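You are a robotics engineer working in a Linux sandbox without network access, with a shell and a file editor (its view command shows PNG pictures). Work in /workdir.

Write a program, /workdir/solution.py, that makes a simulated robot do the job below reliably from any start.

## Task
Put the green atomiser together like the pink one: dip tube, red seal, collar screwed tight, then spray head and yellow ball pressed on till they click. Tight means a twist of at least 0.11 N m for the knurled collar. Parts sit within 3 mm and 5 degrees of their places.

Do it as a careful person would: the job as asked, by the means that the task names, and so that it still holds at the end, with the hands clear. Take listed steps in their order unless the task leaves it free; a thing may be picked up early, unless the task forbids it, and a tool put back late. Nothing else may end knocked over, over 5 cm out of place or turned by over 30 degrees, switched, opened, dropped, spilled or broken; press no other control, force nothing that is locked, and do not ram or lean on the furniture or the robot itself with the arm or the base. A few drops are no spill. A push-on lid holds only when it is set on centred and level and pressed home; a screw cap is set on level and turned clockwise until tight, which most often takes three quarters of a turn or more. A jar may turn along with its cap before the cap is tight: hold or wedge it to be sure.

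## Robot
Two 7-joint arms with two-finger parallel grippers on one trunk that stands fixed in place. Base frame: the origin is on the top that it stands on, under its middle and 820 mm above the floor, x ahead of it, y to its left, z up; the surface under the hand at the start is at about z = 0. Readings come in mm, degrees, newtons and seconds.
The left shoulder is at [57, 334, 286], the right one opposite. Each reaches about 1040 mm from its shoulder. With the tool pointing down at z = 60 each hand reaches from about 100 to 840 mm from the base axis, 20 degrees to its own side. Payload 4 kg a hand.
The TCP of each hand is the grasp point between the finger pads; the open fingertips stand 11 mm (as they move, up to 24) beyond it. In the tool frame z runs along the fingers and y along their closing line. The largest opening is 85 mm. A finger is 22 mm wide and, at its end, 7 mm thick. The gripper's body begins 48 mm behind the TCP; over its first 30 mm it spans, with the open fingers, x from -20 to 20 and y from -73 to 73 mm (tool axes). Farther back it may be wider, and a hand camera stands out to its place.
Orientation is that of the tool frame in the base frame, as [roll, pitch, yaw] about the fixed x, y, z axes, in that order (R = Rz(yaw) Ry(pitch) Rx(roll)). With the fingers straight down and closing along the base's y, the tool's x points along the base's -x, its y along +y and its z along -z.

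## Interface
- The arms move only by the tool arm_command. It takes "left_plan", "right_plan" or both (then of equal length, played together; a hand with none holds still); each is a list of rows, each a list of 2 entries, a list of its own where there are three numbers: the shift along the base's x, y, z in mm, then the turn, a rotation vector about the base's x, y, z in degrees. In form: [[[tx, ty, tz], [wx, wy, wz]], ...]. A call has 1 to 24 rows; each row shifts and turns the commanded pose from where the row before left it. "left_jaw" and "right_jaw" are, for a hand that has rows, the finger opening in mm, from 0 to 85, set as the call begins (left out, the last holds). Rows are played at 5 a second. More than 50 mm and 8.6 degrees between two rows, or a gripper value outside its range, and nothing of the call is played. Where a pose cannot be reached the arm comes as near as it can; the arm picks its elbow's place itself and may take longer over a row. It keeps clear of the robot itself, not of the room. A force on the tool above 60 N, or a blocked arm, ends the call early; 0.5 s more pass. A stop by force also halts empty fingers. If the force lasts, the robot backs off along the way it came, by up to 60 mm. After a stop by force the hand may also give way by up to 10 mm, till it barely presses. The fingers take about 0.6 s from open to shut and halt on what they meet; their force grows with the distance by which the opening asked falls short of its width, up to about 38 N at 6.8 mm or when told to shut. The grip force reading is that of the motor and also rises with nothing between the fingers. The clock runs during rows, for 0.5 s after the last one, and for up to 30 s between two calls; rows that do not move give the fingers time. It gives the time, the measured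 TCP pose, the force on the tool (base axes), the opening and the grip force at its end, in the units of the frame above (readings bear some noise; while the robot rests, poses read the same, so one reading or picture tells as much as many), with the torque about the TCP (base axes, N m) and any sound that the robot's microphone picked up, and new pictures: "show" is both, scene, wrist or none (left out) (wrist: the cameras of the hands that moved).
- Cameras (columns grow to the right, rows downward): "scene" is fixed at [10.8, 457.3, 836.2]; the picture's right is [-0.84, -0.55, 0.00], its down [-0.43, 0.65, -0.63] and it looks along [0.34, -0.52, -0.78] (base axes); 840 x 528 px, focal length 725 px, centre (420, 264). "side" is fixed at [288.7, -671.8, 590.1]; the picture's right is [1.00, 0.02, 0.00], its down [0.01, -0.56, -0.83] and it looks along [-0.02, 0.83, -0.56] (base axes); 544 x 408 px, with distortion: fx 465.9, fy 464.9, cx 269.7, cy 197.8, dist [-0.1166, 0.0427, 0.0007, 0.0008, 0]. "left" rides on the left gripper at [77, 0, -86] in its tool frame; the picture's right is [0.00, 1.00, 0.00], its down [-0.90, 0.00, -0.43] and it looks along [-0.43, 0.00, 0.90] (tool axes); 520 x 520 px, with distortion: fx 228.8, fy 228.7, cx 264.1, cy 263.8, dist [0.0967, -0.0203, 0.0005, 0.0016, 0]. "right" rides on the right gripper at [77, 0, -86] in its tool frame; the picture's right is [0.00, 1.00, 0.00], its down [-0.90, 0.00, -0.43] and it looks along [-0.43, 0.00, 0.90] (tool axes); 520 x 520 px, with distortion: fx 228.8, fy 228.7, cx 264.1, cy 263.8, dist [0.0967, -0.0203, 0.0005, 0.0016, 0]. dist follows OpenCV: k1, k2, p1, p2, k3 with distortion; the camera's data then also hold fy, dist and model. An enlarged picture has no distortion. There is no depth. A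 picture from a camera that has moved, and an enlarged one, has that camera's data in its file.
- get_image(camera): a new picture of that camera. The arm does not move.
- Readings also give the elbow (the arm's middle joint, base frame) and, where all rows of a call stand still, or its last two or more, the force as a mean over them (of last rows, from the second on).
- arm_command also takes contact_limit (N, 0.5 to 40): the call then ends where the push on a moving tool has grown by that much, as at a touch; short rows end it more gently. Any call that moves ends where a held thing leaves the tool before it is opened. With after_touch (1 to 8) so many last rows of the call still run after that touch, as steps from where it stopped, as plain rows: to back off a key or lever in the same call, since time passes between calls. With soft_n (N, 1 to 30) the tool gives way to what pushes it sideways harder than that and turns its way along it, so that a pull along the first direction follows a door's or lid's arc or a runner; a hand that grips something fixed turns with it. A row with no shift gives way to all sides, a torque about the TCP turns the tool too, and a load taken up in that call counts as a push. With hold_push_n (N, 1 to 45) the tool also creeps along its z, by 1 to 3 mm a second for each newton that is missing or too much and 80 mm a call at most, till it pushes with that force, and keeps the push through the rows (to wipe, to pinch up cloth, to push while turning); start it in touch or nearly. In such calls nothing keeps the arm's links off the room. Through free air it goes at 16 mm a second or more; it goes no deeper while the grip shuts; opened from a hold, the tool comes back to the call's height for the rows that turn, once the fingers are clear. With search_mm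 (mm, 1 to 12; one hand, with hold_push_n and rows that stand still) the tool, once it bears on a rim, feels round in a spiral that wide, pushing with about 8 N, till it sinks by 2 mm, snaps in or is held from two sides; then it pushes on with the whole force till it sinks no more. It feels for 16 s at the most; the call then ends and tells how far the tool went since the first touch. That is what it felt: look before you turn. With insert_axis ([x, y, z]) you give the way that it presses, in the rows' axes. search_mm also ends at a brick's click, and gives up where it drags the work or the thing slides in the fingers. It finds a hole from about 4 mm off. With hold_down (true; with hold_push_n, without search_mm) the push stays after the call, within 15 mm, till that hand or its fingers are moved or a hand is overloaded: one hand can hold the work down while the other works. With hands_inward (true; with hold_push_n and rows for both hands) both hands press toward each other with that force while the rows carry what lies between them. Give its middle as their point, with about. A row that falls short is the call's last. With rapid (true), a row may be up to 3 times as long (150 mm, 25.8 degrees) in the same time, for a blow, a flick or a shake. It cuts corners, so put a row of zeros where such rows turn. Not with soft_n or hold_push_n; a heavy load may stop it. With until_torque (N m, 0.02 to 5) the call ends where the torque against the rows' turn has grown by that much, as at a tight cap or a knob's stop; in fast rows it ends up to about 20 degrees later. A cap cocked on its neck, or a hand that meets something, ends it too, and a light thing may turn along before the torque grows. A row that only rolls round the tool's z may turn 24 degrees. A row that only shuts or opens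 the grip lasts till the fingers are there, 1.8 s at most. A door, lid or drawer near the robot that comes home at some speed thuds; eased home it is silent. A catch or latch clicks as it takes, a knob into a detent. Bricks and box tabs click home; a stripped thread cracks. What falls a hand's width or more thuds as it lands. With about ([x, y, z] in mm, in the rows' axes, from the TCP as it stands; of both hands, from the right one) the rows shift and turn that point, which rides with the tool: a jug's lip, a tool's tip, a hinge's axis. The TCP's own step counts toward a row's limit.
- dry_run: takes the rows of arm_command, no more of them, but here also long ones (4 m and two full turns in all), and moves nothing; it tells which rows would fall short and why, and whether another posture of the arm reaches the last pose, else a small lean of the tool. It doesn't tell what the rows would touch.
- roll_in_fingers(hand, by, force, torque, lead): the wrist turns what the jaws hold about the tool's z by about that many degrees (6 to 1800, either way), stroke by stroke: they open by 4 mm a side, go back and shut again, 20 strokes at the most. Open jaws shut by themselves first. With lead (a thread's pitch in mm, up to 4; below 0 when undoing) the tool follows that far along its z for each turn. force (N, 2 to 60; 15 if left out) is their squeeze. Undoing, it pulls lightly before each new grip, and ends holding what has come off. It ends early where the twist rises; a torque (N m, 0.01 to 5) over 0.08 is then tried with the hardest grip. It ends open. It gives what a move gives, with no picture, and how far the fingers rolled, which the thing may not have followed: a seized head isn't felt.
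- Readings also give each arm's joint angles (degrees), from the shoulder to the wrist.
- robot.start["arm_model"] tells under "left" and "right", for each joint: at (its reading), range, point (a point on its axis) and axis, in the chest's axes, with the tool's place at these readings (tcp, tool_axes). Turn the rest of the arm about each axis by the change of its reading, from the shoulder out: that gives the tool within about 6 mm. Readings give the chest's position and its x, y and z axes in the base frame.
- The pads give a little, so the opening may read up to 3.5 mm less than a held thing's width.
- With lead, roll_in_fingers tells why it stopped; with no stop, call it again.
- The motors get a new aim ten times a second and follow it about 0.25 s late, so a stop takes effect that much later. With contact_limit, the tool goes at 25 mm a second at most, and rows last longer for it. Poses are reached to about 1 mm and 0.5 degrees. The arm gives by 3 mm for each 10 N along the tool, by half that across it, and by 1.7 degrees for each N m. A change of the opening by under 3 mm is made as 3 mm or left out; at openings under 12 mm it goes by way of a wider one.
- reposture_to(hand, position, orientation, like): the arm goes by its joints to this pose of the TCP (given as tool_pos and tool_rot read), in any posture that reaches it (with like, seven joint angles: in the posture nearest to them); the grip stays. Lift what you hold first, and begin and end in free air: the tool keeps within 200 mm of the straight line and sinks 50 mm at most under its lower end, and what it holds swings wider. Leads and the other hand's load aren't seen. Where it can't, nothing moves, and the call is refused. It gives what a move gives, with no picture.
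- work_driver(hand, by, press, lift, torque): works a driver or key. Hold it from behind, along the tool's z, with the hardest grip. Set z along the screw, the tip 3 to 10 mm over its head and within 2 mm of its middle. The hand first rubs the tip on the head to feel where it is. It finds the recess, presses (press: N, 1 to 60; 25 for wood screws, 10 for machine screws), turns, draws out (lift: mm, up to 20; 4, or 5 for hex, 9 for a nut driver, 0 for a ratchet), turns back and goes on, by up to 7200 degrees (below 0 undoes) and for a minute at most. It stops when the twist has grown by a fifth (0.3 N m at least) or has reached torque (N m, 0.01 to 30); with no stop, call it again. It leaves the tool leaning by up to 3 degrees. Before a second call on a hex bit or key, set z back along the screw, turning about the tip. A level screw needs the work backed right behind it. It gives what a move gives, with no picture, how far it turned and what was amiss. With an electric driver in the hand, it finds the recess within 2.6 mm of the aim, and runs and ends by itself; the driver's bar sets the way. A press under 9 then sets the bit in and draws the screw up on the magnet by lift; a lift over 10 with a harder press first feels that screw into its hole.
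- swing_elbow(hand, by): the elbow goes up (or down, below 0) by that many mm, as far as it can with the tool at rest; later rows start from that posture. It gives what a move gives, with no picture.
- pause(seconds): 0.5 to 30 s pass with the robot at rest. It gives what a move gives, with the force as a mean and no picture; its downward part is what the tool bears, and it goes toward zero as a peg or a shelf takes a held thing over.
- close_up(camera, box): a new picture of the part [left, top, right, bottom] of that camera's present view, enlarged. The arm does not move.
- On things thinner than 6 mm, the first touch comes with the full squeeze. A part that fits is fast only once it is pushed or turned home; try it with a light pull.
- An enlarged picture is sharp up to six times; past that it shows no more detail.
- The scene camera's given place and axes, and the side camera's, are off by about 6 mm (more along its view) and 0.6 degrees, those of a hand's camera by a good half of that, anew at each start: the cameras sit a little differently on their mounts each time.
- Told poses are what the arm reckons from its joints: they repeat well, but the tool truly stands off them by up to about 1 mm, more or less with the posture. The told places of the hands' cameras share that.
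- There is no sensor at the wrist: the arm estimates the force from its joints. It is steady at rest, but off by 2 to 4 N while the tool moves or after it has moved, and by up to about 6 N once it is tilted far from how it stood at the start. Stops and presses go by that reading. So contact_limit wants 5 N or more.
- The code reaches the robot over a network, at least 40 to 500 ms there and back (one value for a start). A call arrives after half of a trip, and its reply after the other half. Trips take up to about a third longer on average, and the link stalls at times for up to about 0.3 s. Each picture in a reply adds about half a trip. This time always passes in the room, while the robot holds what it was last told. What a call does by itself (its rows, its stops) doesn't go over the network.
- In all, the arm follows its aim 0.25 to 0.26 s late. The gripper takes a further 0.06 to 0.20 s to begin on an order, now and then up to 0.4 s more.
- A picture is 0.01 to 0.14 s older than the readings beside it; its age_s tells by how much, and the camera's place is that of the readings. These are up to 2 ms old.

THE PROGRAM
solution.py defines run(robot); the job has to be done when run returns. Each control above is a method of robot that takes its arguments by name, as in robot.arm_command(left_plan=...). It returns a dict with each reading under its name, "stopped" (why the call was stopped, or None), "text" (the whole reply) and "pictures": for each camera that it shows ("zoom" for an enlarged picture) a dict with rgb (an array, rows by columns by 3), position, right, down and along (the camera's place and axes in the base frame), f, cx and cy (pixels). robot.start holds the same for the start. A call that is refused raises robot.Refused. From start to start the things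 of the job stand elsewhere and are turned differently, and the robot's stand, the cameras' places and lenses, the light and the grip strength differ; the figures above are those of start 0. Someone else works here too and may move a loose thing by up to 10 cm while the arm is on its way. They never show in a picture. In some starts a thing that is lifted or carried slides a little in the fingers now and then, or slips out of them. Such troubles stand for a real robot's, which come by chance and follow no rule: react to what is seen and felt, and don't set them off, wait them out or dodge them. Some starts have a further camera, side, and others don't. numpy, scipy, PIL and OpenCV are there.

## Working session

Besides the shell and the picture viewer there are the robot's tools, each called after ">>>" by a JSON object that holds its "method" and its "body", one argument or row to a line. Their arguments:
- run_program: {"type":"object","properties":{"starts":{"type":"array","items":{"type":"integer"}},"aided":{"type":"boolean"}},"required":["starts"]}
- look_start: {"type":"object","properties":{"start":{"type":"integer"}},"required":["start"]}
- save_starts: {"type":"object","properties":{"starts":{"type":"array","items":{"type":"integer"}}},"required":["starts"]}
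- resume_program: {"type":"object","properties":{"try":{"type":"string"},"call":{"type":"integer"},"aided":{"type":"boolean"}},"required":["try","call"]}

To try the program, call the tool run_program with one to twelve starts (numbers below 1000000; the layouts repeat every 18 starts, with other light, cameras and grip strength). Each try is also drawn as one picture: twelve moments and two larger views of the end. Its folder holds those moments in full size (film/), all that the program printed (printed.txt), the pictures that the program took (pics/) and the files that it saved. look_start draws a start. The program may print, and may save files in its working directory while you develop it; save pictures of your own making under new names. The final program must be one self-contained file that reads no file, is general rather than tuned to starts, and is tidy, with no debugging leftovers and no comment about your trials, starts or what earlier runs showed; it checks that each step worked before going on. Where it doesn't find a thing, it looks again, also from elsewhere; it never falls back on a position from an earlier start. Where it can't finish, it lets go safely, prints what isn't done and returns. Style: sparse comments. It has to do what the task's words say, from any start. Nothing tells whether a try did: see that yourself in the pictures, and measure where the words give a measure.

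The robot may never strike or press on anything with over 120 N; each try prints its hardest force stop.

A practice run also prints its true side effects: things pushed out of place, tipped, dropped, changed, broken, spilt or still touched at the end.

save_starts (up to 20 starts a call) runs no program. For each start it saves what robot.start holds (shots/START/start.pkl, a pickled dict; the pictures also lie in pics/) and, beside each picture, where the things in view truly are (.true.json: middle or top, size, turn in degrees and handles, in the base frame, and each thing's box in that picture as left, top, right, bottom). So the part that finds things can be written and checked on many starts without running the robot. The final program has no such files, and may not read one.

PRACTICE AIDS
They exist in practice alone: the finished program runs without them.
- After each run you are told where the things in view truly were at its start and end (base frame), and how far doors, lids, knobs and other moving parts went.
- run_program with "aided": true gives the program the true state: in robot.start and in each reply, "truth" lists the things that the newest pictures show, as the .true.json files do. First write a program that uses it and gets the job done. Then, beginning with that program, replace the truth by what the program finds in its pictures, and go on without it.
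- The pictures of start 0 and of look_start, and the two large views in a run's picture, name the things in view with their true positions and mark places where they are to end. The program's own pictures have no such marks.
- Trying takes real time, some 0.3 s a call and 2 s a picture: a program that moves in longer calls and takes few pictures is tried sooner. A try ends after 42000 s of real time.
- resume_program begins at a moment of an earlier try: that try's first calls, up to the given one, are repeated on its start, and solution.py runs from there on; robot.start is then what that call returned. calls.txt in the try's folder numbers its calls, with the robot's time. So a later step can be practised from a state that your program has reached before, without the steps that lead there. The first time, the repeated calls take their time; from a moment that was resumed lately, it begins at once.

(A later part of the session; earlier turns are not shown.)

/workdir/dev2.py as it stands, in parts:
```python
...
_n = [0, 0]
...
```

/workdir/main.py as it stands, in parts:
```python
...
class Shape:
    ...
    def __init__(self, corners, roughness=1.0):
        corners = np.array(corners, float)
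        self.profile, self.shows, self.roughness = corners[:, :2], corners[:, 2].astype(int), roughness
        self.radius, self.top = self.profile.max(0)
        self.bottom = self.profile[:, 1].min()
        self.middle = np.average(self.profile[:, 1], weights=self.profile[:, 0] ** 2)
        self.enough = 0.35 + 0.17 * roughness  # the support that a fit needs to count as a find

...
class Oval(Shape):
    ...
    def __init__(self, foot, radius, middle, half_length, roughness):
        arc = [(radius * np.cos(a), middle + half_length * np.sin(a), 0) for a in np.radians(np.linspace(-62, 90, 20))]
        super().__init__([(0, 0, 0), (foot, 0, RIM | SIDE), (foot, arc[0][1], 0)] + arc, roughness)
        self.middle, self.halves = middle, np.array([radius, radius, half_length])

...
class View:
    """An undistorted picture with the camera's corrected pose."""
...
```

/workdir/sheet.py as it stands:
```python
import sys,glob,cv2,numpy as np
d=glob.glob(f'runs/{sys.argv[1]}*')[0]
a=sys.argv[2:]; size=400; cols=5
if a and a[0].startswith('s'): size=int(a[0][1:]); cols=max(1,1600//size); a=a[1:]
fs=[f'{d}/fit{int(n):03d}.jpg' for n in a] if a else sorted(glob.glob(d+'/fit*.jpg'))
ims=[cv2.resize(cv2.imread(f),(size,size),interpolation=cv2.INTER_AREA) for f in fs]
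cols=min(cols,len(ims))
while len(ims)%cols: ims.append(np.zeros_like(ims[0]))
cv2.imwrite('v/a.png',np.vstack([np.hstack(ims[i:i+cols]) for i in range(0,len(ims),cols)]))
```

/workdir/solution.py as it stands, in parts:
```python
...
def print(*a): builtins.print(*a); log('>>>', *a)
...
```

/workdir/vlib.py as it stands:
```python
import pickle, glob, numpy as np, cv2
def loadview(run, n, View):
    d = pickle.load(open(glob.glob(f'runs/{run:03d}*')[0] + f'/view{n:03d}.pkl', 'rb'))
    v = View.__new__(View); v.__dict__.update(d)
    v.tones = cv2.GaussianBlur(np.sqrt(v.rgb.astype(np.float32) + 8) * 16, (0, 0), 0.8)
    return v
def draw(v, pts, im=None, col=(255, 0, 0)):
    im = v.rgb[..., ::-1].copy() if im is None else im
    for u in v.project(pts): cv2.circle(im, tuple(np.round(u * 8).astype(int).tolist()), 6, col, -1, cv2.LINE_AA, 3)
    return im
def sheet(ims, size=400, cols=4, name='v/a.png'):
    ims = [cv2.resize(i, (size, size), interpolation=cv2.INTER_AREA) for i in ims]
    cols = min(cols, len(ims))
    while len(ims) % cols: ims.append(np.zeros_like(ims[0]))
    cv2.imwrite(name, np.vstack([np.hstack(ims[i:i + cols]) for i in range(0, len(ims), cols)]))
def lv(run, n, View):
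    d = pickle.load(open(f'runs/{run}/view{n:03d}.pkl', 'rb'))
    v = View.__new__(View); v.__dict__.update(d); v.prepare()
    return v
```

```bash
cd /workdir && sed -n 760,1200p main.py
```

```text
        model, view = self.find(MODEL, either_hand=False)
        self.heading = view.nozzle_bearing(at_height(model.at, HEAD.seat))
        self.obstacles = [Obstacle(model.at, 17, BALL.seat + BALL.shape.top)]
        for at in (self.centre, model.at):
            self.obstacles += [Obstacle(at, 41, 27), Obstacle(at, 27, 68)]

    def calibrate(self):
        for place in self.sightings(BOTTLE):
            if self.arm.travel(place):
                self.centre = self.arm.calibrate(at_height(place, BOTTLE.seat))
                if self.centre is not None:
                    return
        raise Unfinished("the bottle was not found")

    def sight_stack(self):
        """Stands over the bottle and measures where its topmost part is."""
        arm, last = self.arm, self.stack[-1]
        guess = at_height(self.centre, last.seat)
        fit = arm.look(guess + UP * last.shape.top / 2, 32).standing(last.shape, guess, 5, (last.seat,))
        self.centre = fit.at
        if fit.support < 0.4:
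            self.centre = self.find(BOTTLE._replace(shape=last.shape, rests=(last.seat,)), either_hand=False)[0].at
        return self.centre

    def crowding(self, at, axes, gap):
        """How far the hand in this pose reaches into the room kept round the obstacles, in all."""
        spheres = hand_spheres(gap)
        points, total = at + spheres[:, :3] @ axes.T, 0.0
        for obstacle in self.obstacles + [Obstacle(self.centre, 16, self.stack_top())]:
            beside = np.abs((points - obstacle.at) @ turn(UP * self.heading))[:, :2].max(1) - obstacle.half_width
            room = np.maximum(beside, points[:, 2] - obstacle.top) - spheres[:, 3]
            total += np.maximum(3 - room, 0).sum()
        return total

    def stack_top(self):
        return max(done.seat + done.shape.top for done in self.stack)

    def grip(self, part, fit, view, pinches, slant=0.0, facing=None):
        """Takes the part with the hand at this angle to its axis, in the roomiest of the ways; gives the yaw."""
        def grip_point(fit, yaw, pinch):
            tips = fit.at + pinch.along * fit.axis + pinch.above * np.cross(fit.axis, side)
            return tips + tilt @ pointing_down(yaw) @ [pinch.aside, 0, -tip_reach(pinch.width)]

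        def crowding(yaw, pinch, opening):
            hand = grip_point(fit, yaw, pinch), tilt @ pointing_down(yaw), opening
            return self.crowding(*hand) + (12 * view.clutter(*hand) if fit.at[2] < 50 else 0)

        def lower(z, step, slack):
            arm.descend(arm.at[2] - z, step)
            if arm.at[2] > z + slack:
                for finger in arm.at + hand_spheres(opening)[:2, :3] @ arm.axes.T:
                    self.obstacles.append(Obstacle(finger, 6, finger[2] + 5))
                raise Retry(f"the fingers met something beside the {part.name}")

        arm, shape = self.arm, part.whole if slant and part.whole else part.shape
        side = turn(UP * bearing_of(fit.axis))[:, 1]
        tilted, started = lean(fit.axis) > 10, self.started(part, fit)
        tilt = turn(side * (lean(fit.axis) - slant) if tilted else STILL)
        facing = bearing_of(fit.axis) if tilted and facing is None else facing
        yaws = arm.yaws(fit.at) if facing is None else [facing] if slant == SLANT else [facing - 180, facing]
        ways = [(arm.wound(fit.at, yaw + pinch.turn), pinch, pinch.width + spare)
                for pinch in pinches for spare in (14, 7) for yaw in yaws]
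        for yaw, pinch, opening in sorted(ways, key=lambda way: round(crowding(*way) / 2)):
            goal = grip_point(fit, yaw, pinch)
            if arm.reaches(goal, yaw, tilt):
                break
        else:
            raise OutOfReach(f"the {part.name} is out of reach")
        arm.travel(goal, yaw, jaw=opening)
        if tilted:
            arm.move(arm.aim, tilt @ pointing_down(yaw))
        lower(goal[2] + shape.top - part.tips + 10, 30, 4.5)
        view = arm.look(fit.at + fit.axis * (shape.top + shape.bottom) / 2, 32 - shape.bottom / 3)
        if lean(fit.axis) < 1:
            fit = view.standing(shape, fit.at, 6, part.rests if fit.at[2] < 50 else fit.at[2:])
        else:
            fit = view.leaning(shape, fit.at, grid(4, 0.3), grid(2, 2), fit.axis)
        if fit.support < 0.45:
            raise Retry(f"the {part.name} is no longer where it was")
        goal = grip_point(fit, yaw, pinch)
        arm.align(STILL, goal, 0.5)
        lower(goal[2], 5, 4.5 if part is BALL else 2.5)
        arm.set_jaw(pinch.jaw)
        arm.least_gap = pinch.jaw + 1 if pinch.jaw else max(pinch.width - 4, pinch.width / 2)
        if not arm.least_gap < arm.gap < pinch.width + 3:
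            arm.set_jaw(opening)
            raise Retry(f"the fingers did not close on the {part.name}")
        in_plane = arm.axes * [1, 0, 1]
        arm.load, arm.hold = part, Fit((fit.at - arm.at) @ in_plane, fit.axis @ in_plane, 1.0)
        self.taken_from = arm.at, yaw
        self.emptied.append(fit.at)
        if not started:
            arm.rise(20 if slant else 20 - (part.whole or part.shape).bottom, step=10)
        return yaw

    def locate(self, part):
        """Finds the part, which may have dropped onto the bottle."""
        if self.setbacks and apart(self.arm.at, self.centre) < 45:
            self.arm.travel(self.centre, jaw=part.width + 14)
            with suppress(Retry):
                return self.inspect(part)
        return self.find(part)

    def pick(self, part, fit, view):
        """Takes the part up; gives the yaw that it wants over the bottle."""
        if lean(fit.axis) > 25 and fit.at[2] < 60:
            return self.pick_fallen(part, fit, view)
        if part is TUBE and fit.at[2] < part.rests[0] + 5:
            self.obstacles.append(Obstacle(fit.at, 17, part.rests[0]))
        pinches = [Pinch(part.tips, 0, part.width)]
        if part is HEAD:
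            nozzle = view.nozzle_bearing(fit.at)
            return self.grip(part, fit, view, pinches, facing=nozzle) + self.heading - nozzle
        self.grip(part, fit, view, pinches)
        yaws = self.arm.yaws(self.centre)
        return next(yaw for yaw in yaws if part is not COLLAR or yaw - FIRST_TURN in yaws)

    def pick_fallen(self, part, fit, view):
        """Lays a fallen part in the open, then takes it slantwise and turns it upright; the tube stays in the hand."""
        arm, bearing = self.arm, bearing_of(fit.axis)
        if self.clearing is None:
            self.clearing = max((view.clearing() for view in self.overviews), key=lambda entry: entry[0])[1]
        if apart(fit.at, self.clearing) < 60 and abs(wrapped(bearing - self.heading)) < 45:
            with suppress(OutOfReach):
                self.grip(part, fit, view, [part.fallen.slanted], SLANT)
                return self.heading - 180 if part is TUBE else self.stand_up(part)
        yaw = self.grip(part, fit, view, part.fallen.square, 90)
        arm.travel(self.clearing, yaw + self.heading - bearing)
        arm.move(self.clearing + UP * (part.shape.radius + 35) - arm.axes @ arm.hold.at * LEVEL)
        arm.descend(30)
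        arm.release()
        raise Retry(f"the {part.name} had fallen over and now lies in the open")

    def stand_up(self, part):
        arm = self.arm
        arm.travel(self.clearing, self.heading - 180)
        arm.bring(self.clearing + UP * 40)
        arm.check_load()
        arm.bring(self.clearing + UP * 14)
        arm.descend(18)
        arm.release()
        raise Retry(f"the {part.name} has been stood up")

    def set_on(self, part, yaw):
        """Lowers the held part onto the bottle until it has found its way in."""
        arm = self.arm
        clear = self.stack_top() + 5 - (part.whole or part.shape).bottom
        for nudge in (0, 0, 1.5, -1.5):
            arm.travel(self.centre, yaw)
            goal = self.sight_stack() + nudge * arm.axes[:, 0]
            arm.bring(at_height(goal, clear + 8))
            arm.check_load()
            arm.bring(at_height(goal, clear))
            arm.align(arm.hold.at, goal, 0.4)
            arm.descend(arm.load_at[2] - part.seat + 2)
            if arm.load_at[2] > part.entry:
                arm.check_load()
            if arm.load_at[2] < part.entry:
                return
            arm.rise(clear - arm.load_at[2], step=10)
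        raise Unfinished(f"the {part.name} would not go on")

    def inspect(self, part):
        """Lifts the open hand off the part on the bottle and measures how that sits."""
        arm, shape = self.arm, part.shape
        seat = at_height(self.centre, part.seat)
        arm.move(at_height(arm.aim, max(part.entry + shape.top, 114) + 34), step=15)
        if lean(-arm.aim_axes[:, 2]) > 15:
            arm.move(at_height(seat, arm.aim[2]), pointing_down(arm.yaw))
        view = arm.look(seat + UP * (shape.top + part.entry - part.seat) / 2, 36)
        if part is SEAL:
            view.isolate("red")
        fits = []
        for top, step, span, tilts, enough in ((part.entry + 3, 0.4, 1.2, grid(3, 3), 0.45),
                                               (self.stack_top() + 3, 0.8, 7.2, grid(50, 10), 0.6)):
            heights = np.arange(-2, top - part.seat, step)
            offsets = (grid(span, step)[:, None] + heights[:, None] * UP).reshape(-1, 3)
            fit = view.leaning(shape, seat, offsets, tilts)
            if fit.support > enough:
                fits.append(fit)
                if fit.support > 0.62:
                    break
        if not fits:
            raise Retry(f"the {part.name} is not on the bottle")
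        return max(fits, key=lambda fit: fit.support), view

    def started(self, part, fit):
        """Whether the part has found its way in on the bottle, so that it must not be lifted again."""
        level = lean(fit.axis) < (20 if part.crown else 10)
        return level and apart(fit.at, self.centre) < 4 and fit.at[2] < part.entry + 3

    def drop_in(self, part):
        self.arm.release()
        if self.inspect(part)[0].at[2] > part.seat + 3:
            raise Unfinished(f"the {part.name} is not all the way in")

    def press_on(self, part):
        arm = self.arm
        beyond = 2.5 if part.crown else 0.6
        arm.press(arm.at[2] - arm.load_at[2] + part.seat - beyond)
        arm.release()
        self.push_home(part)

    def push_home(self, part):
        """Pushes the part down with the fingertips until it is seen to be home."""
        arm, (shoulder, jaw) = self.arm, part.shoulder
        reach = shoulder + tip_reach(jaw)
        for pushes_left in (2, 1, 0):
            fit, view = self.inspect(part)
            if fit.at[2] < part.seat + 2 * part.shape.roughness and (arm.clicks or not part.crown):
                return self.straighten(part, fit, view) if part.crown else None
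            if not self.started(part, fit):
                raise Retry(f"the {part.name} sits askew")
            if pushes_left:
                middle = self.centre if part is SEAL else fit.at + fit.axis * shoulder
                arm.move(at_height(middle, arm.aim[2]), pointing_down(arm.yaw))
                arm.align(STILL, middle, 0.5)
                arm.descend(arm.at[2] - fit.at[2] - reach - 3.5 - part.shape.radius * np.hypot(*fit.axis[:2]))
                arm.set_jaw(jaw)
                arm.press(part.seat + reach - 3)
                arm.rise(2, jaw=part.width + 14)
        raise Unfinished(f"the {part.name} did not go home")

    def straighten(self, part, fit, view):
        """A snapped-on part may lean or face aside; pinching its crown centres it over the collar and can turn it."""
        arm, (height, width) = self.arm, part.crown
        for pinches_left in range(4, -1, -1):
            self.centre = view.standing(COLLAR.shape, at_height(self.centre, COLLAR.seat), 3, [COLLAR.seat]).at
            miss = (view.in_line(fit.at + fit.axis * height, part.seat + height) - self.centre) * LEVEL
            twist = wrapped(self.heading - view.nozzle_bearing(fit.at)) if part is HEAD else 0
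            if max(np.linalg.norm(miss), abs(twist) / 2.5) < (1.0 if pinches_left > 1 else 1.8):
                return
            if pinches_left:
                yaw = arm.wound(self.centre, bearing_of(miss) + 90, period=180, margin=12 + abs(twist))
                goal = at_height(self.centre - 0.2 * miss, part.seat + height - 4 + tip_reach(width))
                arm.roll_to(yaw)
                arm.move(at_height(goal, arm.aim[2]), pointing_down(yaw), jaw=width + 20)
                arm.descend(arm.at[2] - goal[2], step=5)
                arm.align(STILL, goal, 0.4)
                arm.set_jaw(0)
                if abs(twist) > 1:
                    play = 3 * np.sign(twist)  # of the bottle in its nest
                    for spin in (twist + play, -play):
                        arm.move(arm.aim, turn(UP * spin) @ arm.aim_axes)
                arm.set_jaw(part.width + 14)
                fit, view = self.inspect(part)
        raise Unfinished(f"the {part.name} does not sit straight")

    def screw_down(self, part):
        arm = self.arm
        yaw = arm.yaw
        arm.play([(STILL, STILL)] * 3, hold_push_n=6)
        for _ in range(3):
            arm.roll_to(arm.yaw - FIRST_TURN / 3, hold_push_n=6, about=(arm.axes @ arm.hold.at).tolist())
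        grip = arm.load_at[2] + part.tips + tip_reach(part.width)
        arm.aim = arm.at - UP * arm.push / 3
        arm.release()
        arm.move(at_height(self.centre, grip), pointing_down(arm.yaw))
        stalls = 0
        for _ in range(8):
            reply = arm.call("roll_in_fingers", hand=arm.side, by=500, force=20, torque=COLLAR_TORQUE, lead=2)
            stalled = "torque" in (reply["stopped"] or "")
            stalls = stalls + 1 if stalled and reply["fingers rolled"] < 15 else int(stalled)
            if stalls == 2 or arm.gap < part.width / 2:
                break
        arm.aim, arm.aim_axes = arm.at, arm.axes
        arm.rise(45)
        arm.roll_to(yaw)
        if stalls < 2 or self.inspect(part)[0].at[2] > part.seat + 1.5:
            raise Unfinished(f"the {part.name} is not tight")

    def fit_loose_seal(self, fit, view):
        """The squashed ring is poorly held, so it goes the shortest way and is let go over the pump."""
        arm, way = self.arm, apart(fit.at, self.centre)
        self.grip(SEAL, fit, view, LOOSE_SEAL, max(0, lean(fit.axis) - 35))
        tops = [top for at, _, top in self.obstacles if apart(at, fit.at) + apart(at, self.centre) < way + 100]
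        clear = max(tops + [self.stack_top()]) + 5
        for point in (fit.at, self.centre):
            arm.bring(at_height(point, clear), step=15)
        arm.descend(clear - SEAL.entry)
        arm.release()
        self.push_home(SEAL)

    def fit(self, part):
        fit, view = self.locate(part)
        if part.shoulder and self.started(part, fit):
            self.push_home(part)
        elif part is SEAL and abs(fit.at[2] - part.rests[0]) > 2:
            self.fit_loose_seal(fit, view)
        else:
            yaw = self.pick(part, fit, view)
            if not self.started(part, fit):
                self.set_on(part, yaw)
            fasten = self.screw_down if part is COLLAR else self.press_on if part.shoulder else self.drop_in
            fasten(part)
        self.stack.append(part)

    def persist(self, part):
        self.setbacks = 0
        for arm in self.arms:
            arm.clicks = 0
        while self.setbacks < 15:
            try:
                return self.fit(part)
            except Retry as trouble:
                print(f"Starting over: {trouble}.")
                self.setbacks += 1
                self.overviews = []
        raise Unfinished("too many tries")

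    def finish(self):
        """Puts back whatever is still held and takes the hands clear."""
        arm = self.arm
        with suppress(Slipped):
            if arm.load:
                at, yaw = self.taken_from
                arm.travel(at, yaw)
                arm.descend(arm.at[2] - at[2], step=8)
                arm.release()
        arm.move(at_height(arm.aim, max(arm.aim[2], arm.ceiling(arm.aim))))
        arm.park()


def run(robot):
    job = Job(robot)
    try:
        job.prepare()
        for part in STEPS:
            job.persist(part)
        print("The atomiser is put together.")
    except (Unfinished, robot.Refused) as trouble:
        print(f"Stopped: {trouble}. Not done: {', '.join(part.name for part in STEPS[len(job.stack) - 1:])}.")
    job.finish()
```

```bash
cd /workdir && (python3 -m pyflakes main.py 2>&1 | head); awk 'length>120{print FILENAME": "FNR}' main.py; python3 - <<'E'
import ast,re,collections
src=open('main.py').read()
t=ast.parse(src)
names=set()
for n in ast.walk(t):
    if isinstance(n,(ast.FunctionDef,ast.ClassDef)): names.add(n.name)
for n in t.body:
    if isinstance(n,ast.Assign):
        for x in ast.walk(n.targets[0]):
            if isinstance(x,ast.Name): names.add(x.id)
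for n in sorted(names):
    if len(re.findall(r'\b'+n+r'\b',src))<2: print('unused',n)
for a in sorted(set(re.findall(r'self\.(\w+)',src))):
    if len(re.findall(r'\.'+a+r'\b',src))<2 and 'def '+a not in src: print('attr once',a)
E
grep -n "#" main.py; grep -n "open(\|pickle\|truth" main.py; cp main.py solution.py; cp main.py main_v6.py; md5sum main.py solution.py
```

```text
python3.13: No module named pyflakes
attr once tool_at
20:SPLAY = 0.25  # a pressing hand gives outward by this share of its give upward
22:SLANT = 40.0  # between the hand and a fallen part's axis when it is stood up
115:        self.enough = 0.35 + 0.17 * roughness  # the support that a fit needs to count as a find
176:# patches: colour, height, inner and outer radius by which it is spotted; rests: heights at which it may stand;
177:# seat: its height when fitted; entry: it has found its way in once this low; width, tips: how it is gripped;
178:# shoulder: height and jaw opening for a push from above; crown: height and width of the top of one that snaps on;
179:# whole: its shape with what shows only out of its stand.
182:# Where the fingertips go, along and above the part's axis; its width there; how far the jaws shut;
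183:# a shift along the tool's x and a turn of the hand, for a part that lies hard against something.
185:# How a part lies once fallen over, the pinches for a hand square to it and the one for a slanted hand.
198:# Off its peg the ring squashes to half its width.
1001:                    play = 3 * np.sign(twist)  # of the bottle in its nest
0da80747809fc6a8bb37d878b6451677  main.py
0da80747809fc6a8bb37d878b6451677  solution.py
```

```bash
cd /workdir && grep -n "tool_at\|View(" main.py dev2.py vlib.py sheet.py; cat dev2.py; cat sm.py
```

```text
main.py:242:    def __init__(self, picture, tool_at, tool_axes, mount):
main.py:246:        self.tool_at, self.tool_axes = tool_at, tool_axes
main.py:627:        return View(reply["pictures"]["zoom"], self.at, self.axes, self.mount)
dev2.py:47:    log(f'   fit v{getattr(self, "n", 0)} {name}', f.at, 'tool', (f.at - self.tool_at) @ self.tool_axes, f'lean {np.degrees(f.axis @ self.tool_axes if k.get("keep") else f.axis)[:2].round(1)} sup {f.support:.2f}', 'HELD' if k.get('keep') else f"zs{k.get('z_slack', 0)}")


import pickle, builtins
np.set_printoptions(precision=2, suppress=True, linewidth=170)
_log = open('log.txt', 'w')
def log(*a): builtins.print(*a, file=_log); _log.flush()
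def print(*a): builtins.print(*a); log('>>>', *a)
_n = [0, 0]
def truth(o):
    t = o['truth']; t = t['things'] if isinstance(t, dict) else t
    return {x['name']: x for x in t}
def short(o):
    if 'truth' not in o: return ''
    return '; '.join(f"{k[-6:]} {[int(c) for c in t['centre']]} y{t.get('yaw'):.0f} t{t.get('tilt')}" for k, t in truth(o).items() if k in ('dip tube', 'neck seal', 'knurled collar', 'spray head', 'squeeze ball', 'green atomiser bottle'))
_call = Arm.call
def call(self, control, **a):
    o = _call(self, control, **a); h = self.side; _n[1] += 1
    extra = [l[:150] for l in o['text'].split('\n') if not l.startswith(('left_', 'right_', 't:', 'chest', 'truth', 'left joints allow', 'right joints allow', 'stopped'))]
    opts = {k.replace(h + '_', '').replace('contact_limit', 'cl'): v for k, v in a.items() if not k.endswith('_plan') and k not in ('hand', 'about', 'like', 'position', 'orientation')}
    r = o[h + '_tool_rot']; tilt = f' tilt{(r[0] % 360 - 180):.1f},{r[1]:.1f}' if max(abs(r[0] % 360 - 180), abs(r[1])) > 0.8 else ''
    stop = (o['stopped'] or '')
    log(f"#{_n[1]} {o['t']:.0f}s", h[0], '' if control == 'arm_command' else control[:4], opts or '', o[h+'_tool_pos'], f'y{self.yaw:.0f}{tilt}', 'F', [round(x) for x in o[h+'_force']], 'gap', o[h+'_finger_gap'], 'TOUCH' if 'changed by as much' in stop else stop[:200], extra or '', '  J', [round(x) for x in o[h+'_joint angles']], [round(x) for x in o[h+'_elbow']])
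    return o
Arm.call = call
_look = Arm.look
def look(self, point, radius):
    rb = self.robot
    class Spy:
        def close_up(s, **k):
            o = rb.close_up(**k)
            if 'truth' in o: log('   T', short(o))
            return o
    self.robot = Spy()
    try: v = _look(self, point, radius)
    finally: self.robot = rb
    _n[0] += 1; _n[1] += 1; v.n = _n[0]
    pickle.dump({k: x for k, x in v.__dict__.items() if k not in ('tones', 'directions')} | dict(gap=self.gap, point=point, side=self.side), open(f'view{v.n:03d}.pkl', 'wb'))
    cv2.imwrite(f'fit{v.n:03d}.jpg', v.rgb[..., ::-1])
    return v
Arm.look = look
_refine = View.refine
def refine(self, shape, at, *a, **k):
    f = _refine(self, shape, at, *a, **k)
    return report(self, shape, f, k)
def report(self, shape, f, k):
    name = ([p.name for p in (BOTTLE,) + STEPS if shape in (p.shape, p.whole)] + ['?'])[0]
    log(f'   fit v{getattr(self, "n", 0)} {name}', f.at, 'tool', (f.at - self.tool_at) @ self.tool_axes, f'lean {np.degrees(f.axis @ self.tool_axes if k.get("keep") else f.axis)[:2].round(1)} sup {f.support:.2f}', 'HELD' if k.get('keep') else f"zs{k.get('z_slack', 0)}")
    im = self.rgb[..., ::-1].copy()
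    for u in self.project(self.outline(shape, f.at, f.axis, 1.2, k.get('keep'))[0]):
        cv2.circle(im, tuple(np.round(u * 8).astype(int).tolist()), 6, (255, 0, 0), -1, cv2.LINE_AA, 3)
    cv2.putText(im, f'{getattr(self, "n", 0)} {f.support:.2f}', (5, 25), 0, .9, (255, 255, 0), 2)
    cv2.imwrite(f'fit{getattr(self, "n", 0):03d}.jpg', im)
    return f
View.refine = refine
_spot = View.spot
def spot(self, *patch):
    r = _spot(self, *patch); log(f'   spot v{self.n} {patch}', [(round(s, 2), int(p[0]), int(p[1])) for s, p in r]); return r
View.spot = spot
_cal = Arm.calibrate
def cal(self, neck):
    r = _cal(self, neck); log('   MOUNT', self.side, self.mount.round(3).tolist(), r); return r
Arm.calibrate = cal
for _m in ('pick', 'pick_fallen', 'set_on', 'drop_in', 'press_on', 'screw_down', 'straighten', 'push_home'):
    def _wrap(f, m):
        def g(self, part, *a):
            log('==', m, part.name, *a[:1] if m == 'set_on' else ()); return f(self, part, *a)
        return g
    setattr(Job, _m, _wrap(getattr(Job, _m), _m))

_reaches = Arm.reaches
def reaches(self, point, yaw, tilt):
    r = _reaches(self, point, yaw, tilt); _n[1] += 1; log('   dry', round(yaw), round(lean(tilt[:, 2])), r); return r
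Arm.reaches = reaches

_nb = View.nozzle_bearing
def nb(self, at):
    r = _nb(self, at); log('   NOZ', round(r, 1)); return r
View.nozzle_bearing = nb
_lying = View.lying
def lying(self, shape, *a):
    keep = View.refine; View.refine = _refine
    try: f = _lying(self, shape, *a)
    finally: View.refine = keep
    log(f'   LYING v{self.n}', f.at, f'tilt {lean(f.axis):.0f} b{bearing_of(f.axis):.0f} sup {f.support:.2f}'); return f
View.lying = lying
_leaning = View.leaning
def leaning(self, shape, guess, offsets, tilts, axis=UP, height=None, keep=None):
    saved = View.refine; View.refine = _refine
    try: f = _leaning(self, shape, guess, offsets, tilts, axis, height, keep)
    finally: View.refine = saved
    report(self, shape, f, dict(keep=keep, z_slack=2.5)); return f
View.leaning = leaning
import sys,glob,re
# one summary per run
for a in sys.argv[1:]:
  for d in sorted(glob.glob(f'runs/{a}')):
    L=open(d+'/log.txt').read().split('\n')
    calls=[l for l in L if l.startswith('#')]
    print('##',d[5:],calls[-1].split()[:2] if calls else '')
    out=[]; cur=''
    for l in L:
        if l.startswith('=='): out.append('\n  '+l.split()[2][:4]+':' if l.startswith('== pick') else ' '+l.split()[1][:5])
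        elif l.startswith('>>>'): out.append(' <'+l[4:]+'>')
        elif 'MOUNT' in l: out.append(' M'+str([round(float(x),1) for x in re.findall(r'-?[\d.]+',l)[:3]]).replace(' ','')+('FAIL' if 'None' in l else ''))
        elif 'fit v' in l and 'zs15' not in l and 'zs10' not in l:
            sup=re.search(r'sup ([\d.]+)',l).group(1)[1:]; nums=[[float(x) for x in g.split()] for g in re.findall(r'\[([^\]]*)\]',l)]
            if 'HELD' in l: out.append(f' H({nums[1][0]:.1f},{nums[1][1]:.1f},{nums[1][2]:.1f} l{nums[2][0]:.0f},{nums[2][1]:.0f} {sup})')
            elif 'zs2.5' in l: out.append(f' z{nums[0][2]:.1f} l{nums[2][0]:.0f},{nums[2][1]:.0f} {sup}')
            else: out.append(' '+sup)
        elif 'dry' in l and 'False' in l: out.append(' dryX')
        elif l.startswith('#'):
            F=re.search(r'F \[[^\]]*, (-?\d+)\]',l).group(1); z=re.search(r'(-?[\d.]+) *\] y',l).group(1)
            if 'heard' in l: out.append(' '+re.search(r'heard: ([^\']*)',l).group(1)+'@'+F)
            if 'TOUCH' in l: out.append(f' T{z}')
            elif 'roll' in l: out.append(' r'+re.search(r'rolled: (-?\d+)',l).group(1)+('!' if 'torque asked' in l else ''))
            elif ' swin ' in l: pass
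            elif 'reach' in l: out.append(' REACH')
            else:
                m=re.search(r'gap [\d.]+ (\S.*?)   J',l)
                if m and 'heard' not in l and m.group(1).strip(): out.append(' {'+m.group(1)[:90]+'}')
            if "'jaw': 0.0" in l: out.append(' '+l.split()[2]+'g'+re.search(r'gap ([\d.]+)',l).group(1))
    print(''.join(out))
    T=[l for l in L if l.startswith('   T')]
    if T: print(T[-1].replace(', ',','))
```

```bash
cd /workdir && python3 - <<'E'
s=open('main.py').read()
s=s.replace("def __init__(self, picture, tool_at, tool_axes, mount):","def __init__(self, picture, tool_axes, mount):")
s=s.replace("self.tool_at, self.tool_axes = tool_at, tool_axes","self.tool_axes = tool_axes")
s=s.replace('View(reply["pictures"]["zoom"], self.at, self.axes, self.mount)','View(reply["pictures"]["zoom"], self.axes, self.mount)')
open('main.py','w').write(s)
d=open('dev2.py').read()
d=d.replace("_n[0] += 1; _n[1] += 1; v.n = _n[0]","_n[0] += 1; _n[1] += 1; v.n = _n[0]; v.tool_at = self.at")
open('dev2.py','w').write(d)
E
cp main.py solution.py; python3 -c "import solution"; md5sum solution.py
```

```text
e2ddff72208ec96d932de77186705088  solution.py
```

>>> {"method": "run_program", "body": {
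  "starts": [72,73,74,75,76,77]
}}

```text
start 72: the program ran to its end; ended at 504 s after 268 calls; force stops 0; side effects: none; picture: runs/051_start72/film.png
truly, at the start (base frame, mm): dip tube middle [385.0, 125.0, 56.0], turned -98.0 degrees; neck seal middle [370.0, 203.0, 26.0], turned -98.0 degrees; knurled collar middle [282.0, 189.0, 21.0], turned -98.0 degrees; spray head middle [279.0, -168.0, 26.0], turned -98.0 degrees; squeeze ball middle [226.0, -235.0, 36.0], turned -98.0 degrees; nail lamp button middle [530.0, -186.0, 109.0], slid to -0.0 (shut 0.0, open 3.0); wax warmer plug middle [684.0, 121.0, 260.0], turned -98.0 degrees; nail lamp plug middle [658.0, -77.0, 260.0], turned -98.0 degrees; roller heater lid middle [574.0, 302.0, 102.0], turned to -0.0 degrees (shut 0.0, open 95.0); nail lamp middle [517.0, -129.0, 53.0], turned -98.0 degrees; roller heater plug middle [714.0, 349.0, 260.0], turned -98.0 degrees; finished pink atomiser middle [330.0, -246.0, 92.0], turned -98.0 degrees; green atomiser bottle middle [301.0, -85.0, 49.0], turned -98.0 degrees; roller heater switch middle [495.0, 237.0, 28.0], turned to -0.0 degrees (shut 0.0, open 50.0); toothbrush charger cord middle [619.0, -260.0, 85.0]; nail lamp cord middle [645.0, -67.0, 81.0]
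truly, at the end (base frame, mm): dip tube middle [302.0, -86.0, 72.0], turned -98.0 degrees; neck seal middle [301.0, -86.0, 90.0], turned -99.0 degrees; knurled collar middle [302.0, -85.0, 86.0], turned -121.0 degrees; spray head middle [298.0, -85.0, 118.0], turned -97.0 degrees; squeeze ball middle [302.0, -86.0, 147.0], turned -78.0 degrees; lavender oil bottle pump middle [317.0, -602.0, 157.0], slid to -0.0 (shut 0.0, open 14.0); oil diffuser lid middle [459.0, -606.0, 108.0], turned to -0.0 degrees (shut 0.0, open 100.0); lavender oil bottle middle [324.0, -603.0, 67.0], turned -98.0 degrees; diffuser button middle [388.0, -596.0, 21.0], slid to -0.0 (shut 0.0, open 3.0); oil diffuser plug middle [594.0, -563.0, 260.0], turned -98.0 degrees; hot roller middle [425.0, 428.0, 30.0], turned 82.0 degrees; oil diffuser middle [456.0, -605.0, 45.0], turned -98.0 degrees; curling wand switch middle [229.0, -404.0, 44.0], turned to -0.0 degrees (shut 0.0, open 50.0); curling wand middle [221.0, -504.0, 18.0], turned -98.0 degrees; hair dryer switch middle [410.0, 372.0, 48.0], turned to -0.0 degrees (shut 0.0, open 50.0); rechargeable cell middle [333.0, -419.0, 8.0], turned -78.0 degrees
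truly, parts that move: nail lamp button slides from 0 (shut) to 3 (open) mm: -0 at the start, -0 to -0 on the way, -0 at the end; roller heater lid turns from 0 (shut) to 95 (open) degrees: -0 at the start, -0 to -0 on the way, -0 at the end; roller heater switch turns from 0 (shut) to 50 (open) degrees: -0 at the start, -0 to -0 on the way, -0 at the end; hair dryer switch turns from 0 (shut) to 50 (open) degrees: -0 at the start, -0 to -0 on the way, -0 at the end; cleaner start button slides from 0 (shut) to 3 (open) mm: -0 at the start, -0 to -0 on the way, -0 at the end; ultrasonic cleaner lid turns from 0 (shut) to 100 (open) degrees: -0 at the start, -0 to -0 on the way, -0 at the end; lavender oil bottle pump slides from 0 (shut) to 14 (open) mm: -0 at the start, -0 to -0 on the way, -0 at the end; oil diffuser lid turns from 0 (shut) to 100 (open) degrees: -0 at the start, -0 to -0 on the way, -0 at the end
Starting over: the collar slipped out of the fingers.
Starting over: the collar slipped out of the fingers.
The atomiser is put together.

start 73: the program ran to its end; ended at 502 s after 235 calls; force stops 0; side effects: none; picture: runs/051_start73/film.png
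truly, at the start (base frame, mm): dip tube middle [349.0, 221.0, 56.0], turned -84.0 degrees; neck seal middle [316.0, 293.0, 26.0], turned -84.0 degrees; knurled collar middle [234.0, 259.0, 21.0], turned -84.0 degrees; spray head middle [317.0, -89.0, 26.0], turned -84.0 degrees; squeeze ball middle [282.0, -167.0, 36.0], turned -84.0 degrees; wax warmer plug middle [641.0, 289.0, 260.0], turned -84.0 degrees; green atomiser bottle middle [319.0, -4.0, 49.0], turned -84.0 degrees; finished pink atomiser middle [386.0, -152.0, 92.0], turned -84.0 degrees; nail lamp button middle [565.0, -47.0, 109.0], slid to -0.0 (shut 0.0, open 3.0); roller heater lid middle [490.0, 438.0, 102.0], turned to -0.0 degrees (shut 0.0, open 95.0); roller heater plug middle [615.0, 518.0, 260.0], turned -84.0 degrees; atomiser work board middle [306.0, 65.0, 35.0], turned -84.0 degrees; nail lamp middle [539.0, 6.0, 53.0], turned -84.0 degrees; nail lamp plug middle [663.0, 90.0, 260.0], turned -84.0 degrees; wax warmer cord middle [626.0, 298.0, 83.0]; wax heat dial middle [419.0, 204.0, 40.0], turned to 0.0 degrees (shut 0.0, open 140.0)
truly, at the end (base frame, mm): dip tube middle [320.0, -4.0, 72.0], turned -85.0 degrees; neck seal middle [321.0, -4.0, 90.0], turned -82.0 degrees; knurled collar middle [320.0, -4.0, 86.0], turned -131.0 degrees; spray head middle [316.0, -4.0, 118.0], turned -85.0 degrees; squeeze ball middle [320.0, -4.0, 147.0], turned -84.0 degrees; lavender oil bottle pump middle [459.0, -501.0, 157.0], slid to -0.0 (shut 0.0, open 14.0); hair dryer switch middle [314.0, 467.0, 48.0], turned to -0.0 degrees (shut 0.0, open 50.0); hot roller middle [315.0, 524.0, 30.0], turned 96.0 degrees; ultrasonic cleaner lid middle [445.0, 680.0, 99.0], turned to -0.0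 degrees (shut 0.0, open 100.0); lavender oil bottle middle [465.0, -500.0, 67.0], turned -84.0 degrees; roller heater lid middle [490.0, 438.0, 102.0], turned to -0.0 degrees (shut 0.0, open 95.0); hair dryer middle [301.0, 432.0, 36.0], turned -84.0 degrees; cleaner start button middle [379.0, 622.0, 25.0], slid to -0.0 (shut 0.0, open 3.0); hair dryer plug middle [607.0, 597.0, 260.0], turned -84.0 degrees; roller heater plug middle [615.0, 518.0, 260.0], turned -84.0 degrees; curling wand middle [341.0, -429.0, 18.0], turned -84.0 degrees
truly, parts that move: nail lamp button slides from 0 (shut) to 3 (open) mm: -0 at the start, -0 to -0 on the way, -0 at the end; roller heater lid turns from 0 (shut) to 95 (open) degrees: -0 at the start, -0 to -0 on the way, -0 at the end; wax heat dial turns from 0 (shut) to 140 (open) degrees: 0 at the start, 0 to 0 on the way, 0 at the end; roller heater switch turns from 0 (shut) to 50 (open) degrees: -0 at the start, -0 to -0 on the way, -0 at the end; hair dryer switch turns from 0 (shut) to 50 (open) degrees: -0 at the start, -0 to -0 on the way, -0 at the end; ultrasonic cleaner lid turns from 0 (shut) to 100 (open) degrees: -0 at the start, -0 to -0 on the way, -0 at the end; cleaner start button slides from 0 (shut) to 3 (open) mm: -0 at the start, -0 to -0 on the way, -0 at the end; lavender oil bottle pump slides from 0 (shut) to 14 (open) mm: -0 at the start, -0 to -0 on the way, -0 at the end
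The atomiser is put together.

start 74: the program ran to its end; ended at 403 s after 216 calls; force stops 0; side effects: none; picture: runs/051_start74/film.png
truly, at the start (base frame, mm): dip tube middle [310.0, 241.0, 56.0], turned -77.0 degrees; neck seal middle [269.0, 309.0, 26.0], turned -77.0 degrees; knurled collar middle [192.0, 266.0, 21.0], turned -77.0 degrees; spray head middle [313.0, -71.0, 26.0], turned -77.0 degrees; squeeze ball middle [286.0, -152.0, 36.0], turned -77.0 degrees; wax warmer plug middle [593.0, 341.0, 260.0], turned -77.0 degrees; roller heater plug middle [542.0, 565.0, 260.0], turned -77.0 degrees; roller heater lid middle [426.0, 473.0, 102.0], turned to -0.0 degrees (shut 0.0, open 95.0); ring box middle [619.0, -85.0, 497.0], turned -76.0 degrees; ring box lid middle [619.0, -85.0, 519.0], turned to -0.0 degrees (shut 0.0, open 115.0); wax warmer cord middle [576.0, 349.0, 83.0]; nail lamp plug middle [637.0, 146.0, 260.0], turned -77.0 degrees; nail lamp button middle [554.0, -1.0, 109.0], slid to -0.0 (shut 0.0, open 3.0); finished pink atomiser middle [388.0, -126.0, 92.0], turned -77.0 degrees; roller heater switch middle [375.0, 384.0, 28.0], turned to -0.0 degrees (shut 0.0, open 50.0); toothbrush charger plug middle [681.0, -49.0, 260.0], turned -77.0 degrees
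truly, at the end (base frame, mm): dip tube middle [305.0, 14.0, 72.0], turned -78.0 degrees; neck seal middle [306.0, 14.0, 90.0], turned -108.0 degrees; knurled collar middle [305.0, 15.0, 86.0], turned -143.0 degrees; spray head middle [301.0, 13.0, 118.0], turned -76.0 degrees; squeeze ball middle [305.0, 14.0, 147.0], turned -77.0 degrees; roller heater lid middle [426.0, 473.0, 102.0], turned to -0.0 degrees (shut 0.0, open 95.0); roller heater plug middle [542.0, 565.0, 260.0], turned -77.0 degrees; lavender oil bottle pump middle [499.0, -464.0, 157.0], slid to -0.0 (shut 0.0, open 14.0); hair dryer plug middle [524.0, 643.0, 260.0], turned -77.0 degrees; ultrasonic cleaner lid middle [354.0, 708.0, 99.0], turned to -0.0 degrees (shut 0.0, open 100.0); hair dryer switch middle [248.0, 482.0, 48.0], turned to -0.0 degrees (shut 0.0, open 50.0); hot roller middle [243.0, 539.0, 30.0], turned 103.0 degrees; hair dryer cord middle [441.0, 626.0, 56.0]; cleaner start button middle [295.0, 643.0, 25.0], slid to -0.0 (shut 0.0, open 3.0); roller heater middle [427.0, 473.0, 35.0], turned -77.0 degrees; roller heater cord middle [525.0, 571.0, 82.0]
truly, parts that move: roller heater lid turns from 0 (shut) to 95 (open) degrees: -0 at the start, -0 to -0 on the way, -0 at the end; ring box lid turns from 0 (shut) to 115 (open) degrees: -0 at the start, -0 to -0 on the way, -0 at the end; nail lamp button slides from 0 (shut) to 3 (open) mm: -0 at the start, -0 to -0 on the way, -0 at the end; roller heater switch turns from 0 (shut) to 50 (open) degrees: -0 at the start, -0 to -0 on the way, -0 at the end; wax heat dial turns from 0 (shut) to 140 (open) degrees: 0 at the start, 0 to 0 on the way, 0 at the end; ultrasonic cleaner lid turns from 0 (shut) to 100 (open)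 degrees: -0 at the start, -0 to -0 on the way, -0 at the end; hair dryer switch turns from 0 (shut) to 50 (open) degrees: -0 at the start, -0 to -0 on the way, -0 at the end; cleaner start button slides from 0 (shut) to 3 (open) mm: -0 at the start, -0 to -0 on the way, -0 at the end
The atomiser is put together.

start 75: the program ran to its end; ended at 440 s after 233 calls; force stops 0; side effects: none; picture: runs/051_start75/film.png
truly, at the start (base frame, mm): dip tube middle [351.0, 189.0, 56.0], turned -84.0 degrees; neck seal middle [318.0, 261.0, 26.0], turned -84.0 degrees; knurled collar middle [236.0, 227.0, 21.0], turned -84.0 degrees; spray head middle [320.0, -121.0, 26.0], turned -84.0 degrees; squeeze ball middle [284.0, -199.0, 36.0], turned -84.0 degrees; wax warmer plug middle [643.0, 258.0, 260.0], turned -84.0 degrees; nail lamp button middle [568.0, -78.0, 109.0], slid to -0.0 (shut 0.0, open 3.0); make-up lamp switch middle [675.0, -30.0, 375.0], turned to 50.0 degrees (shut 0.0, open 50.0); nail lamp plug middle [665.0, 59.0, 260.0], turned -84.0 degrees; roller heater plug middle [617.0, 486.0, 260.0], turned -84.0 degrees; finished pink atomiser middle [388.0, -184.0, 92.0], turned -84.0 degrees; roller heater lid middle [492.0, 407.0, 102.0], turned to -0.0 degrees (shut 0.0, open 95.0); nail lamp middle [541.0, -25.0, 53.0], turned -84.0 degrees; curling wand plug middle [698.0, -229.0, 260.0], turned -84.0 degrees; green atomiser bottle middle [321.0, -35.0, 49.0], turned -84.0 degrees; toothbrush charger cord middle [672.0, -128.0, 85.0]
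truly, at the end (base frame, mm): dip tube middle [322.0, -36.0, 72.0], turned -84.0 degrees; neck seal middle [322.0, -35.0, 90.0], turned -84.0 degrees; knurled collar middle [322.0, -35.0, 86.0], turned -107.0 degrees; spray head middle [318.0, -36.0, 118.0], turned -84.0 degrees; squeeze ball middle [322.0, -36.0, 147.0], turned -84.0 degrees; lavender oil bottle pump middle [462.0, -533.0, 157.0], slid to -0.0 (shut 0.0, open 14.0); ultrasonic cleaner lid middle [446.0, 648.0, 99.0], turned to -0.0 degrees (shut 0.0, open 100.0); hot roller middle [316.0, 493.0, 30.0], turned 96.0 degrees; hair dryer switch middle [316.0, 435.0, 48.0], turned to -0.0 degrees (shut 0.0, open 50.0); lavender oil bottle middle [468.0, -532.0, 67.0], turned -84.0 degrees; cleaner start button middle [380.0, 590.0, 25.0], slid to -0.0 (shut 0.0, open 3.0); roller heater lid middle [492.0, 407.0, 102.0], turned to -0.0 degrees (shut 0.0, open 95.0); hair dryer middle [302.0, 400.0, 36.0], turned -84.0 degrees; curling wand middle [344.0, -460.0, 18.0], turned -83.0 degrees; hair dryer plug middle [608.0, 566.0, 260.0], turned -84.0 degrees; ultrasonic cleaner middle [441.0, 648.0, 48.0], turned -84.0 degrees
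truly, parts that move: nail lamp button slides from 0 (shut) to 3 (open) mm: -0 at the start, -0 to -0 on the way, -0 at the end; make-up lamp switch turns from 0 (shut) to 50 (open) degrees: 50 at the start, 50 to 50 on the way, 50 at the end; roller heater lid turns from 0 (shut) to 95 (open) degrees: -0 at the start, -0 to -0 on the way, -0 at the end; hair dryer switch turns from 0 (shut) to 50 (open) degrees: -0 at the start, -0 to -0 on the way, -0 at the end; ultrasonic cleaner lid turns from 0 (shut) to 100 (open) degrees: -0 at the start, -0 to -0 on the way, -0 at the end; cleaner start button slides from 0 (shut) to 3 (open) mm: -0 at the start, -0 to -0 on the way, -0 at the end; lavender oil bottle pump slides from 0 (shut) to 14 (open) mm: -0 at the start, -0 to -0 on the way, -0 at the end; wax heat dial turns from 0 (shut) to 140 (open) degrees: 0 at the start, 0 to 0 on the way, 0 at the end
The atomiser is put together.

start 76: the program ran to its end; ended at 392 s after 227 calls; force stops 0; side effects: none; picture: runs/051_start76/film.png
truly, at the start (base frame, mm): dip tube middle [325.0, 194.0, 56.0], turned -83.0 degrees; neck seal middle [291.0, 266.0, 26.0], turned -83.0 degrees; knurled collar middle [209.0, 230.0, 21.0], turned -83.0 degrees; spray head middle [297.0, -116.0, 26.0], turned -83.0 degrees; squeeze ball middle [263.0, -195.0, 36.0], turned -83.0 degrees; nail lamp button middle [545.0, -70.0, 109.0], slid to -0.0 (shut 0.0, open 3.0); wax warmer plug middle [616.0, 266.0, 260.0], turned -83.0 degrees; nail lamp plug middle [641.0, 68.0, 260.0], turned -83.0 degrees; nail lamp middle [518.0, -18.0, 53.0], turned -83.0 degrees; roller heater plug middle [587.0, 495.0, 260.0], turned -83.0 degrees; finished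 pink atomiser middle [367.0, -178.0, 92.0], turned -83.0 degrees; roller heater lid middle [463.0, 413.0, 102.0], turned to -0.0 degrees (shut 0.0, open 95.0); curling wand plug middle [677.0, -220.0, 260.0], turned -83.0 degrees; toothbrush charger cord middle [649.0, -119.0, 85.0]; green atomiser bottle middle [298.0, -31.0, 49.0], turned -83.0 degrees; nail lamp cord middle [626.0, 74.0, 81.0]
truly, at the end (base frame, mm): dip tube middle [298.0, -31.0, 72.0], turned -79.0 degrees; neck seal middle [297.0, -31.0, 90.0], turned -79.0 degrees; knurled collar middle [298.0, -31.0, 86.0], turned -120.0 degrees; spray head middle [294.0, -31.0, 118.0], turned -85.0 degrees; squeeze ball middle [299.0, -32.0, 147.0], turned -83.0 degrees; lavender oil bottle pump middle [445.0, -526.0, 157.0], slid to -0.0 (shut 0.0, open 14.0); ultrasonic cleaner lid middle [414.0, 654.0, 99.0], turned to -0.0 degrees (shut 0.0, open 100.0); lavender oil bottle middle [451.0, -525.0, 67.0], turned -83.0 degrees; hot roller middle [287.0, 497.0, 30.0], turned 97.0 degrees; hair dryer switch middle [287.0, 440.0, 48.0], turned to -0.0 degrees (shut 0.0, open 50.0); roller heater lid middle [463.0, 413.0, 102.0], turned to -0.0 degrees (shut 0.0, open 95.0); hair dryer plug middle [577.0, 574.0, 260.0], turned -83.0 degrees; cleaner start button middle [349.0, 596.0, 25.0], slid to -0.0 (shut 0.0, open 3.0); roller heater plug middle [587.0, 495.0, 260.0], turned -83.0 degrees; hair dryer cord middle [493.0, 564.0, 56.0]; ultrasonic cleaner middle [410.0, 654.0, 48.0], turned -83.0 degrees
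truly, parts that move: nail lamp button slides from 0 (shut) to 3 (open) mm: -0 at the start, -0 to -0 on the way, -0 at the end; roller heater lid turns from 0 (shut) to 95 (open) degrees: -0 at the start, -0 to -0 on the way, -0 at the end; ultrasonic cleaner lid turns from 0 (shut) to 100 (open) degrees: -0 at the start, -0 to -0 on the way, -0 at the end; hair dryer switch turns from 0 (shut) to 50 (open) degrees: -0 at the start, -0 to -0 on the way, -0 at the end; cleaner start button slides from 0 (shut) to 3 (open) mm: -0 at the start, -0 to -0 on the way, -0 at the end; wax heat dial turns from 0 (shut) to 140 (open) degrees: 0 at the start, 0 to 0 on the way, 0 at the end; curling wand switch turns from 0 (shut) to 50 (open) degrees: -0 at the start, -0 to -0 on the way, -0 at the end; oil diffuser lid turns from 0 (shut) to 100 (open) degrees: -0 at the start, -0 to -0 on the way, -0 at the end
The atomiser is put together.

start 77: the program ran to its end; ended at 555 s after 327 calls; force stops 0; side effects: none; picture: runs/051_start77/film.png
truly, at the start (base frame, mm): dip tube middle [297.0, 178.0, 56.0], turned -92.0 degrees; neck seal middle [275.0, 254.0, 26.0], turned -92.0 degrees; knurled collar middle [189.0, 232.0, 21.0], turned -92.0 degrees; spray head middle [219.0, -124.0, 26.0], turned -92.0 degrees; squeeze ball middle [172.0, -196.0, 36.0], turned -92.0 degrees; roller heater lid middle [469.0, 371.0, 102.0], turned to -0.0 degrees (shut 0.0, open 95.0); roller heater plug middle [605.0, 431.0, 260.0], turned -92.0 degrees; wax warmer plug middle [596.0, 201.0, 260.0], turned -92.0 degrees; nail lamp button middle [471.0, -119.0, 109.0], slid to -0.0 (shut 0.0, open 3.0); hair dryer plug middle [608.0, 511.0, 260.0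], turned -92.0 degrees; nail lamp middle [453.0, -63.0, 53.0], turned -92.0 degrees; toothbrush charger plug middle [580.0, -198.0, 260.0], turned -92.0 degrees; roller heater switch middle [397.0, 299.0, 28.0], turned to -0.0 degrees (shut 0.0, open 50.0); roller heater middle [470.0, 371.0, 35.0], turned -92.0 degrees; wax warmer cord middle [582.0, 213.0, 83.0]; roller heater cord middle [590.0, 441.0, 82.0]
truly, at the end (base frame, mm): dip tube middle [234.0, -39.0, 72.0], turned -111.0 degrees; neck seal middle [234.0, -39.0, 90.0], turned -110.0 degrees; knurled collar middle [233.0, -39.0, 86.0], turned -150.0 degrees; spray head middle [230.0, -39.0, 118.0], turned -93.0 degrees; squeeze ball middle [234.0, -39.0, 147.0], turned -83.0 degrees; lavender oil bottle pump middle [297.0, -553.0, 157.0], slid to -0.0 (shut 0.0, open 14.0); oil diffuser lid middle [438.0, -543.0, 108.0], turned to -0.0 degrees (shut 0.0, open 100.0); lavender oil bottle middle [303.0, -553.0, 67.0], turned -92.0 degrees; ultrasonic cleaner lid middle [461.0, 617.0, 99.0], turned to -0.0 degrees (shut 0.0, open 100.0); hot roller middle [309.0, 483.0, 30.0], turned 88.0 degrees; diffuser button middle [367.0, -540.0, 21.0], slid to -0.0 (shut 0.0, open 3.0); hair dryer switch middle [300.0, 426.0, 48.0], turned to -0.0 degrees (shut 0.0, open 50.0); cleaner start button middle [387.0, 570.0, 25.0], slid to -0.0 (shut 0.0, open 3.0); oil diffuser middle [436.0, -543.0, 45.0], turned -92.0 degrees; roller heater lid middle [469.0, 371.0, 102.0], turned to -0.0 degrees (shut 0.0, open 95.0); hair dryer plug middle [608.0, 511.0, 260.0], turned -92.0 degrees
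truly, parts that move: roller heater lid turns from 0 (shut) to 95 (open) degrees: -0 at the start, -0 to -0 on the way, -0 at the end; nail lamp button slides from 0 (shut) to 3 (open) mm: -0 at the start, -0 to -0 on the way, -0 at the end; roller heater switch turns from 0 (shut) to 50 (open) degrees: -0 at the start, -0 to -0 on the way, -0 at the end; hair dryer switch turns from 0 (shut) to 50 (open) degrees: -0 at the start, -0 to -0 on the way, -0 at the end; ultrasonic cleaner lid turns from 0 (shut) to 100 (open) degrees: -0 at the start, -0 to -0 on the way, -0 at the end; cleaner start button slides from 0 (shut) to 3 (open) mm: -0 at the start, -0 to -0 on the way, -0 at the end; wax heat dial turns from 0 (shut) to 140 (open) degrees: 0 at the start, 0 to 0 on the way, 0 at the end; sprung minus contact slides from 0 (shut) to 4 (open) mm: -0 at the start, -0 to -0 on the way, -0 at the end
Starting over: the spray head slipped out of the fingers.
Starting over: the spray head had fallen over and now lies in the open.
Starting over: the spray head has been stood up.
The atomiser is put together.
```

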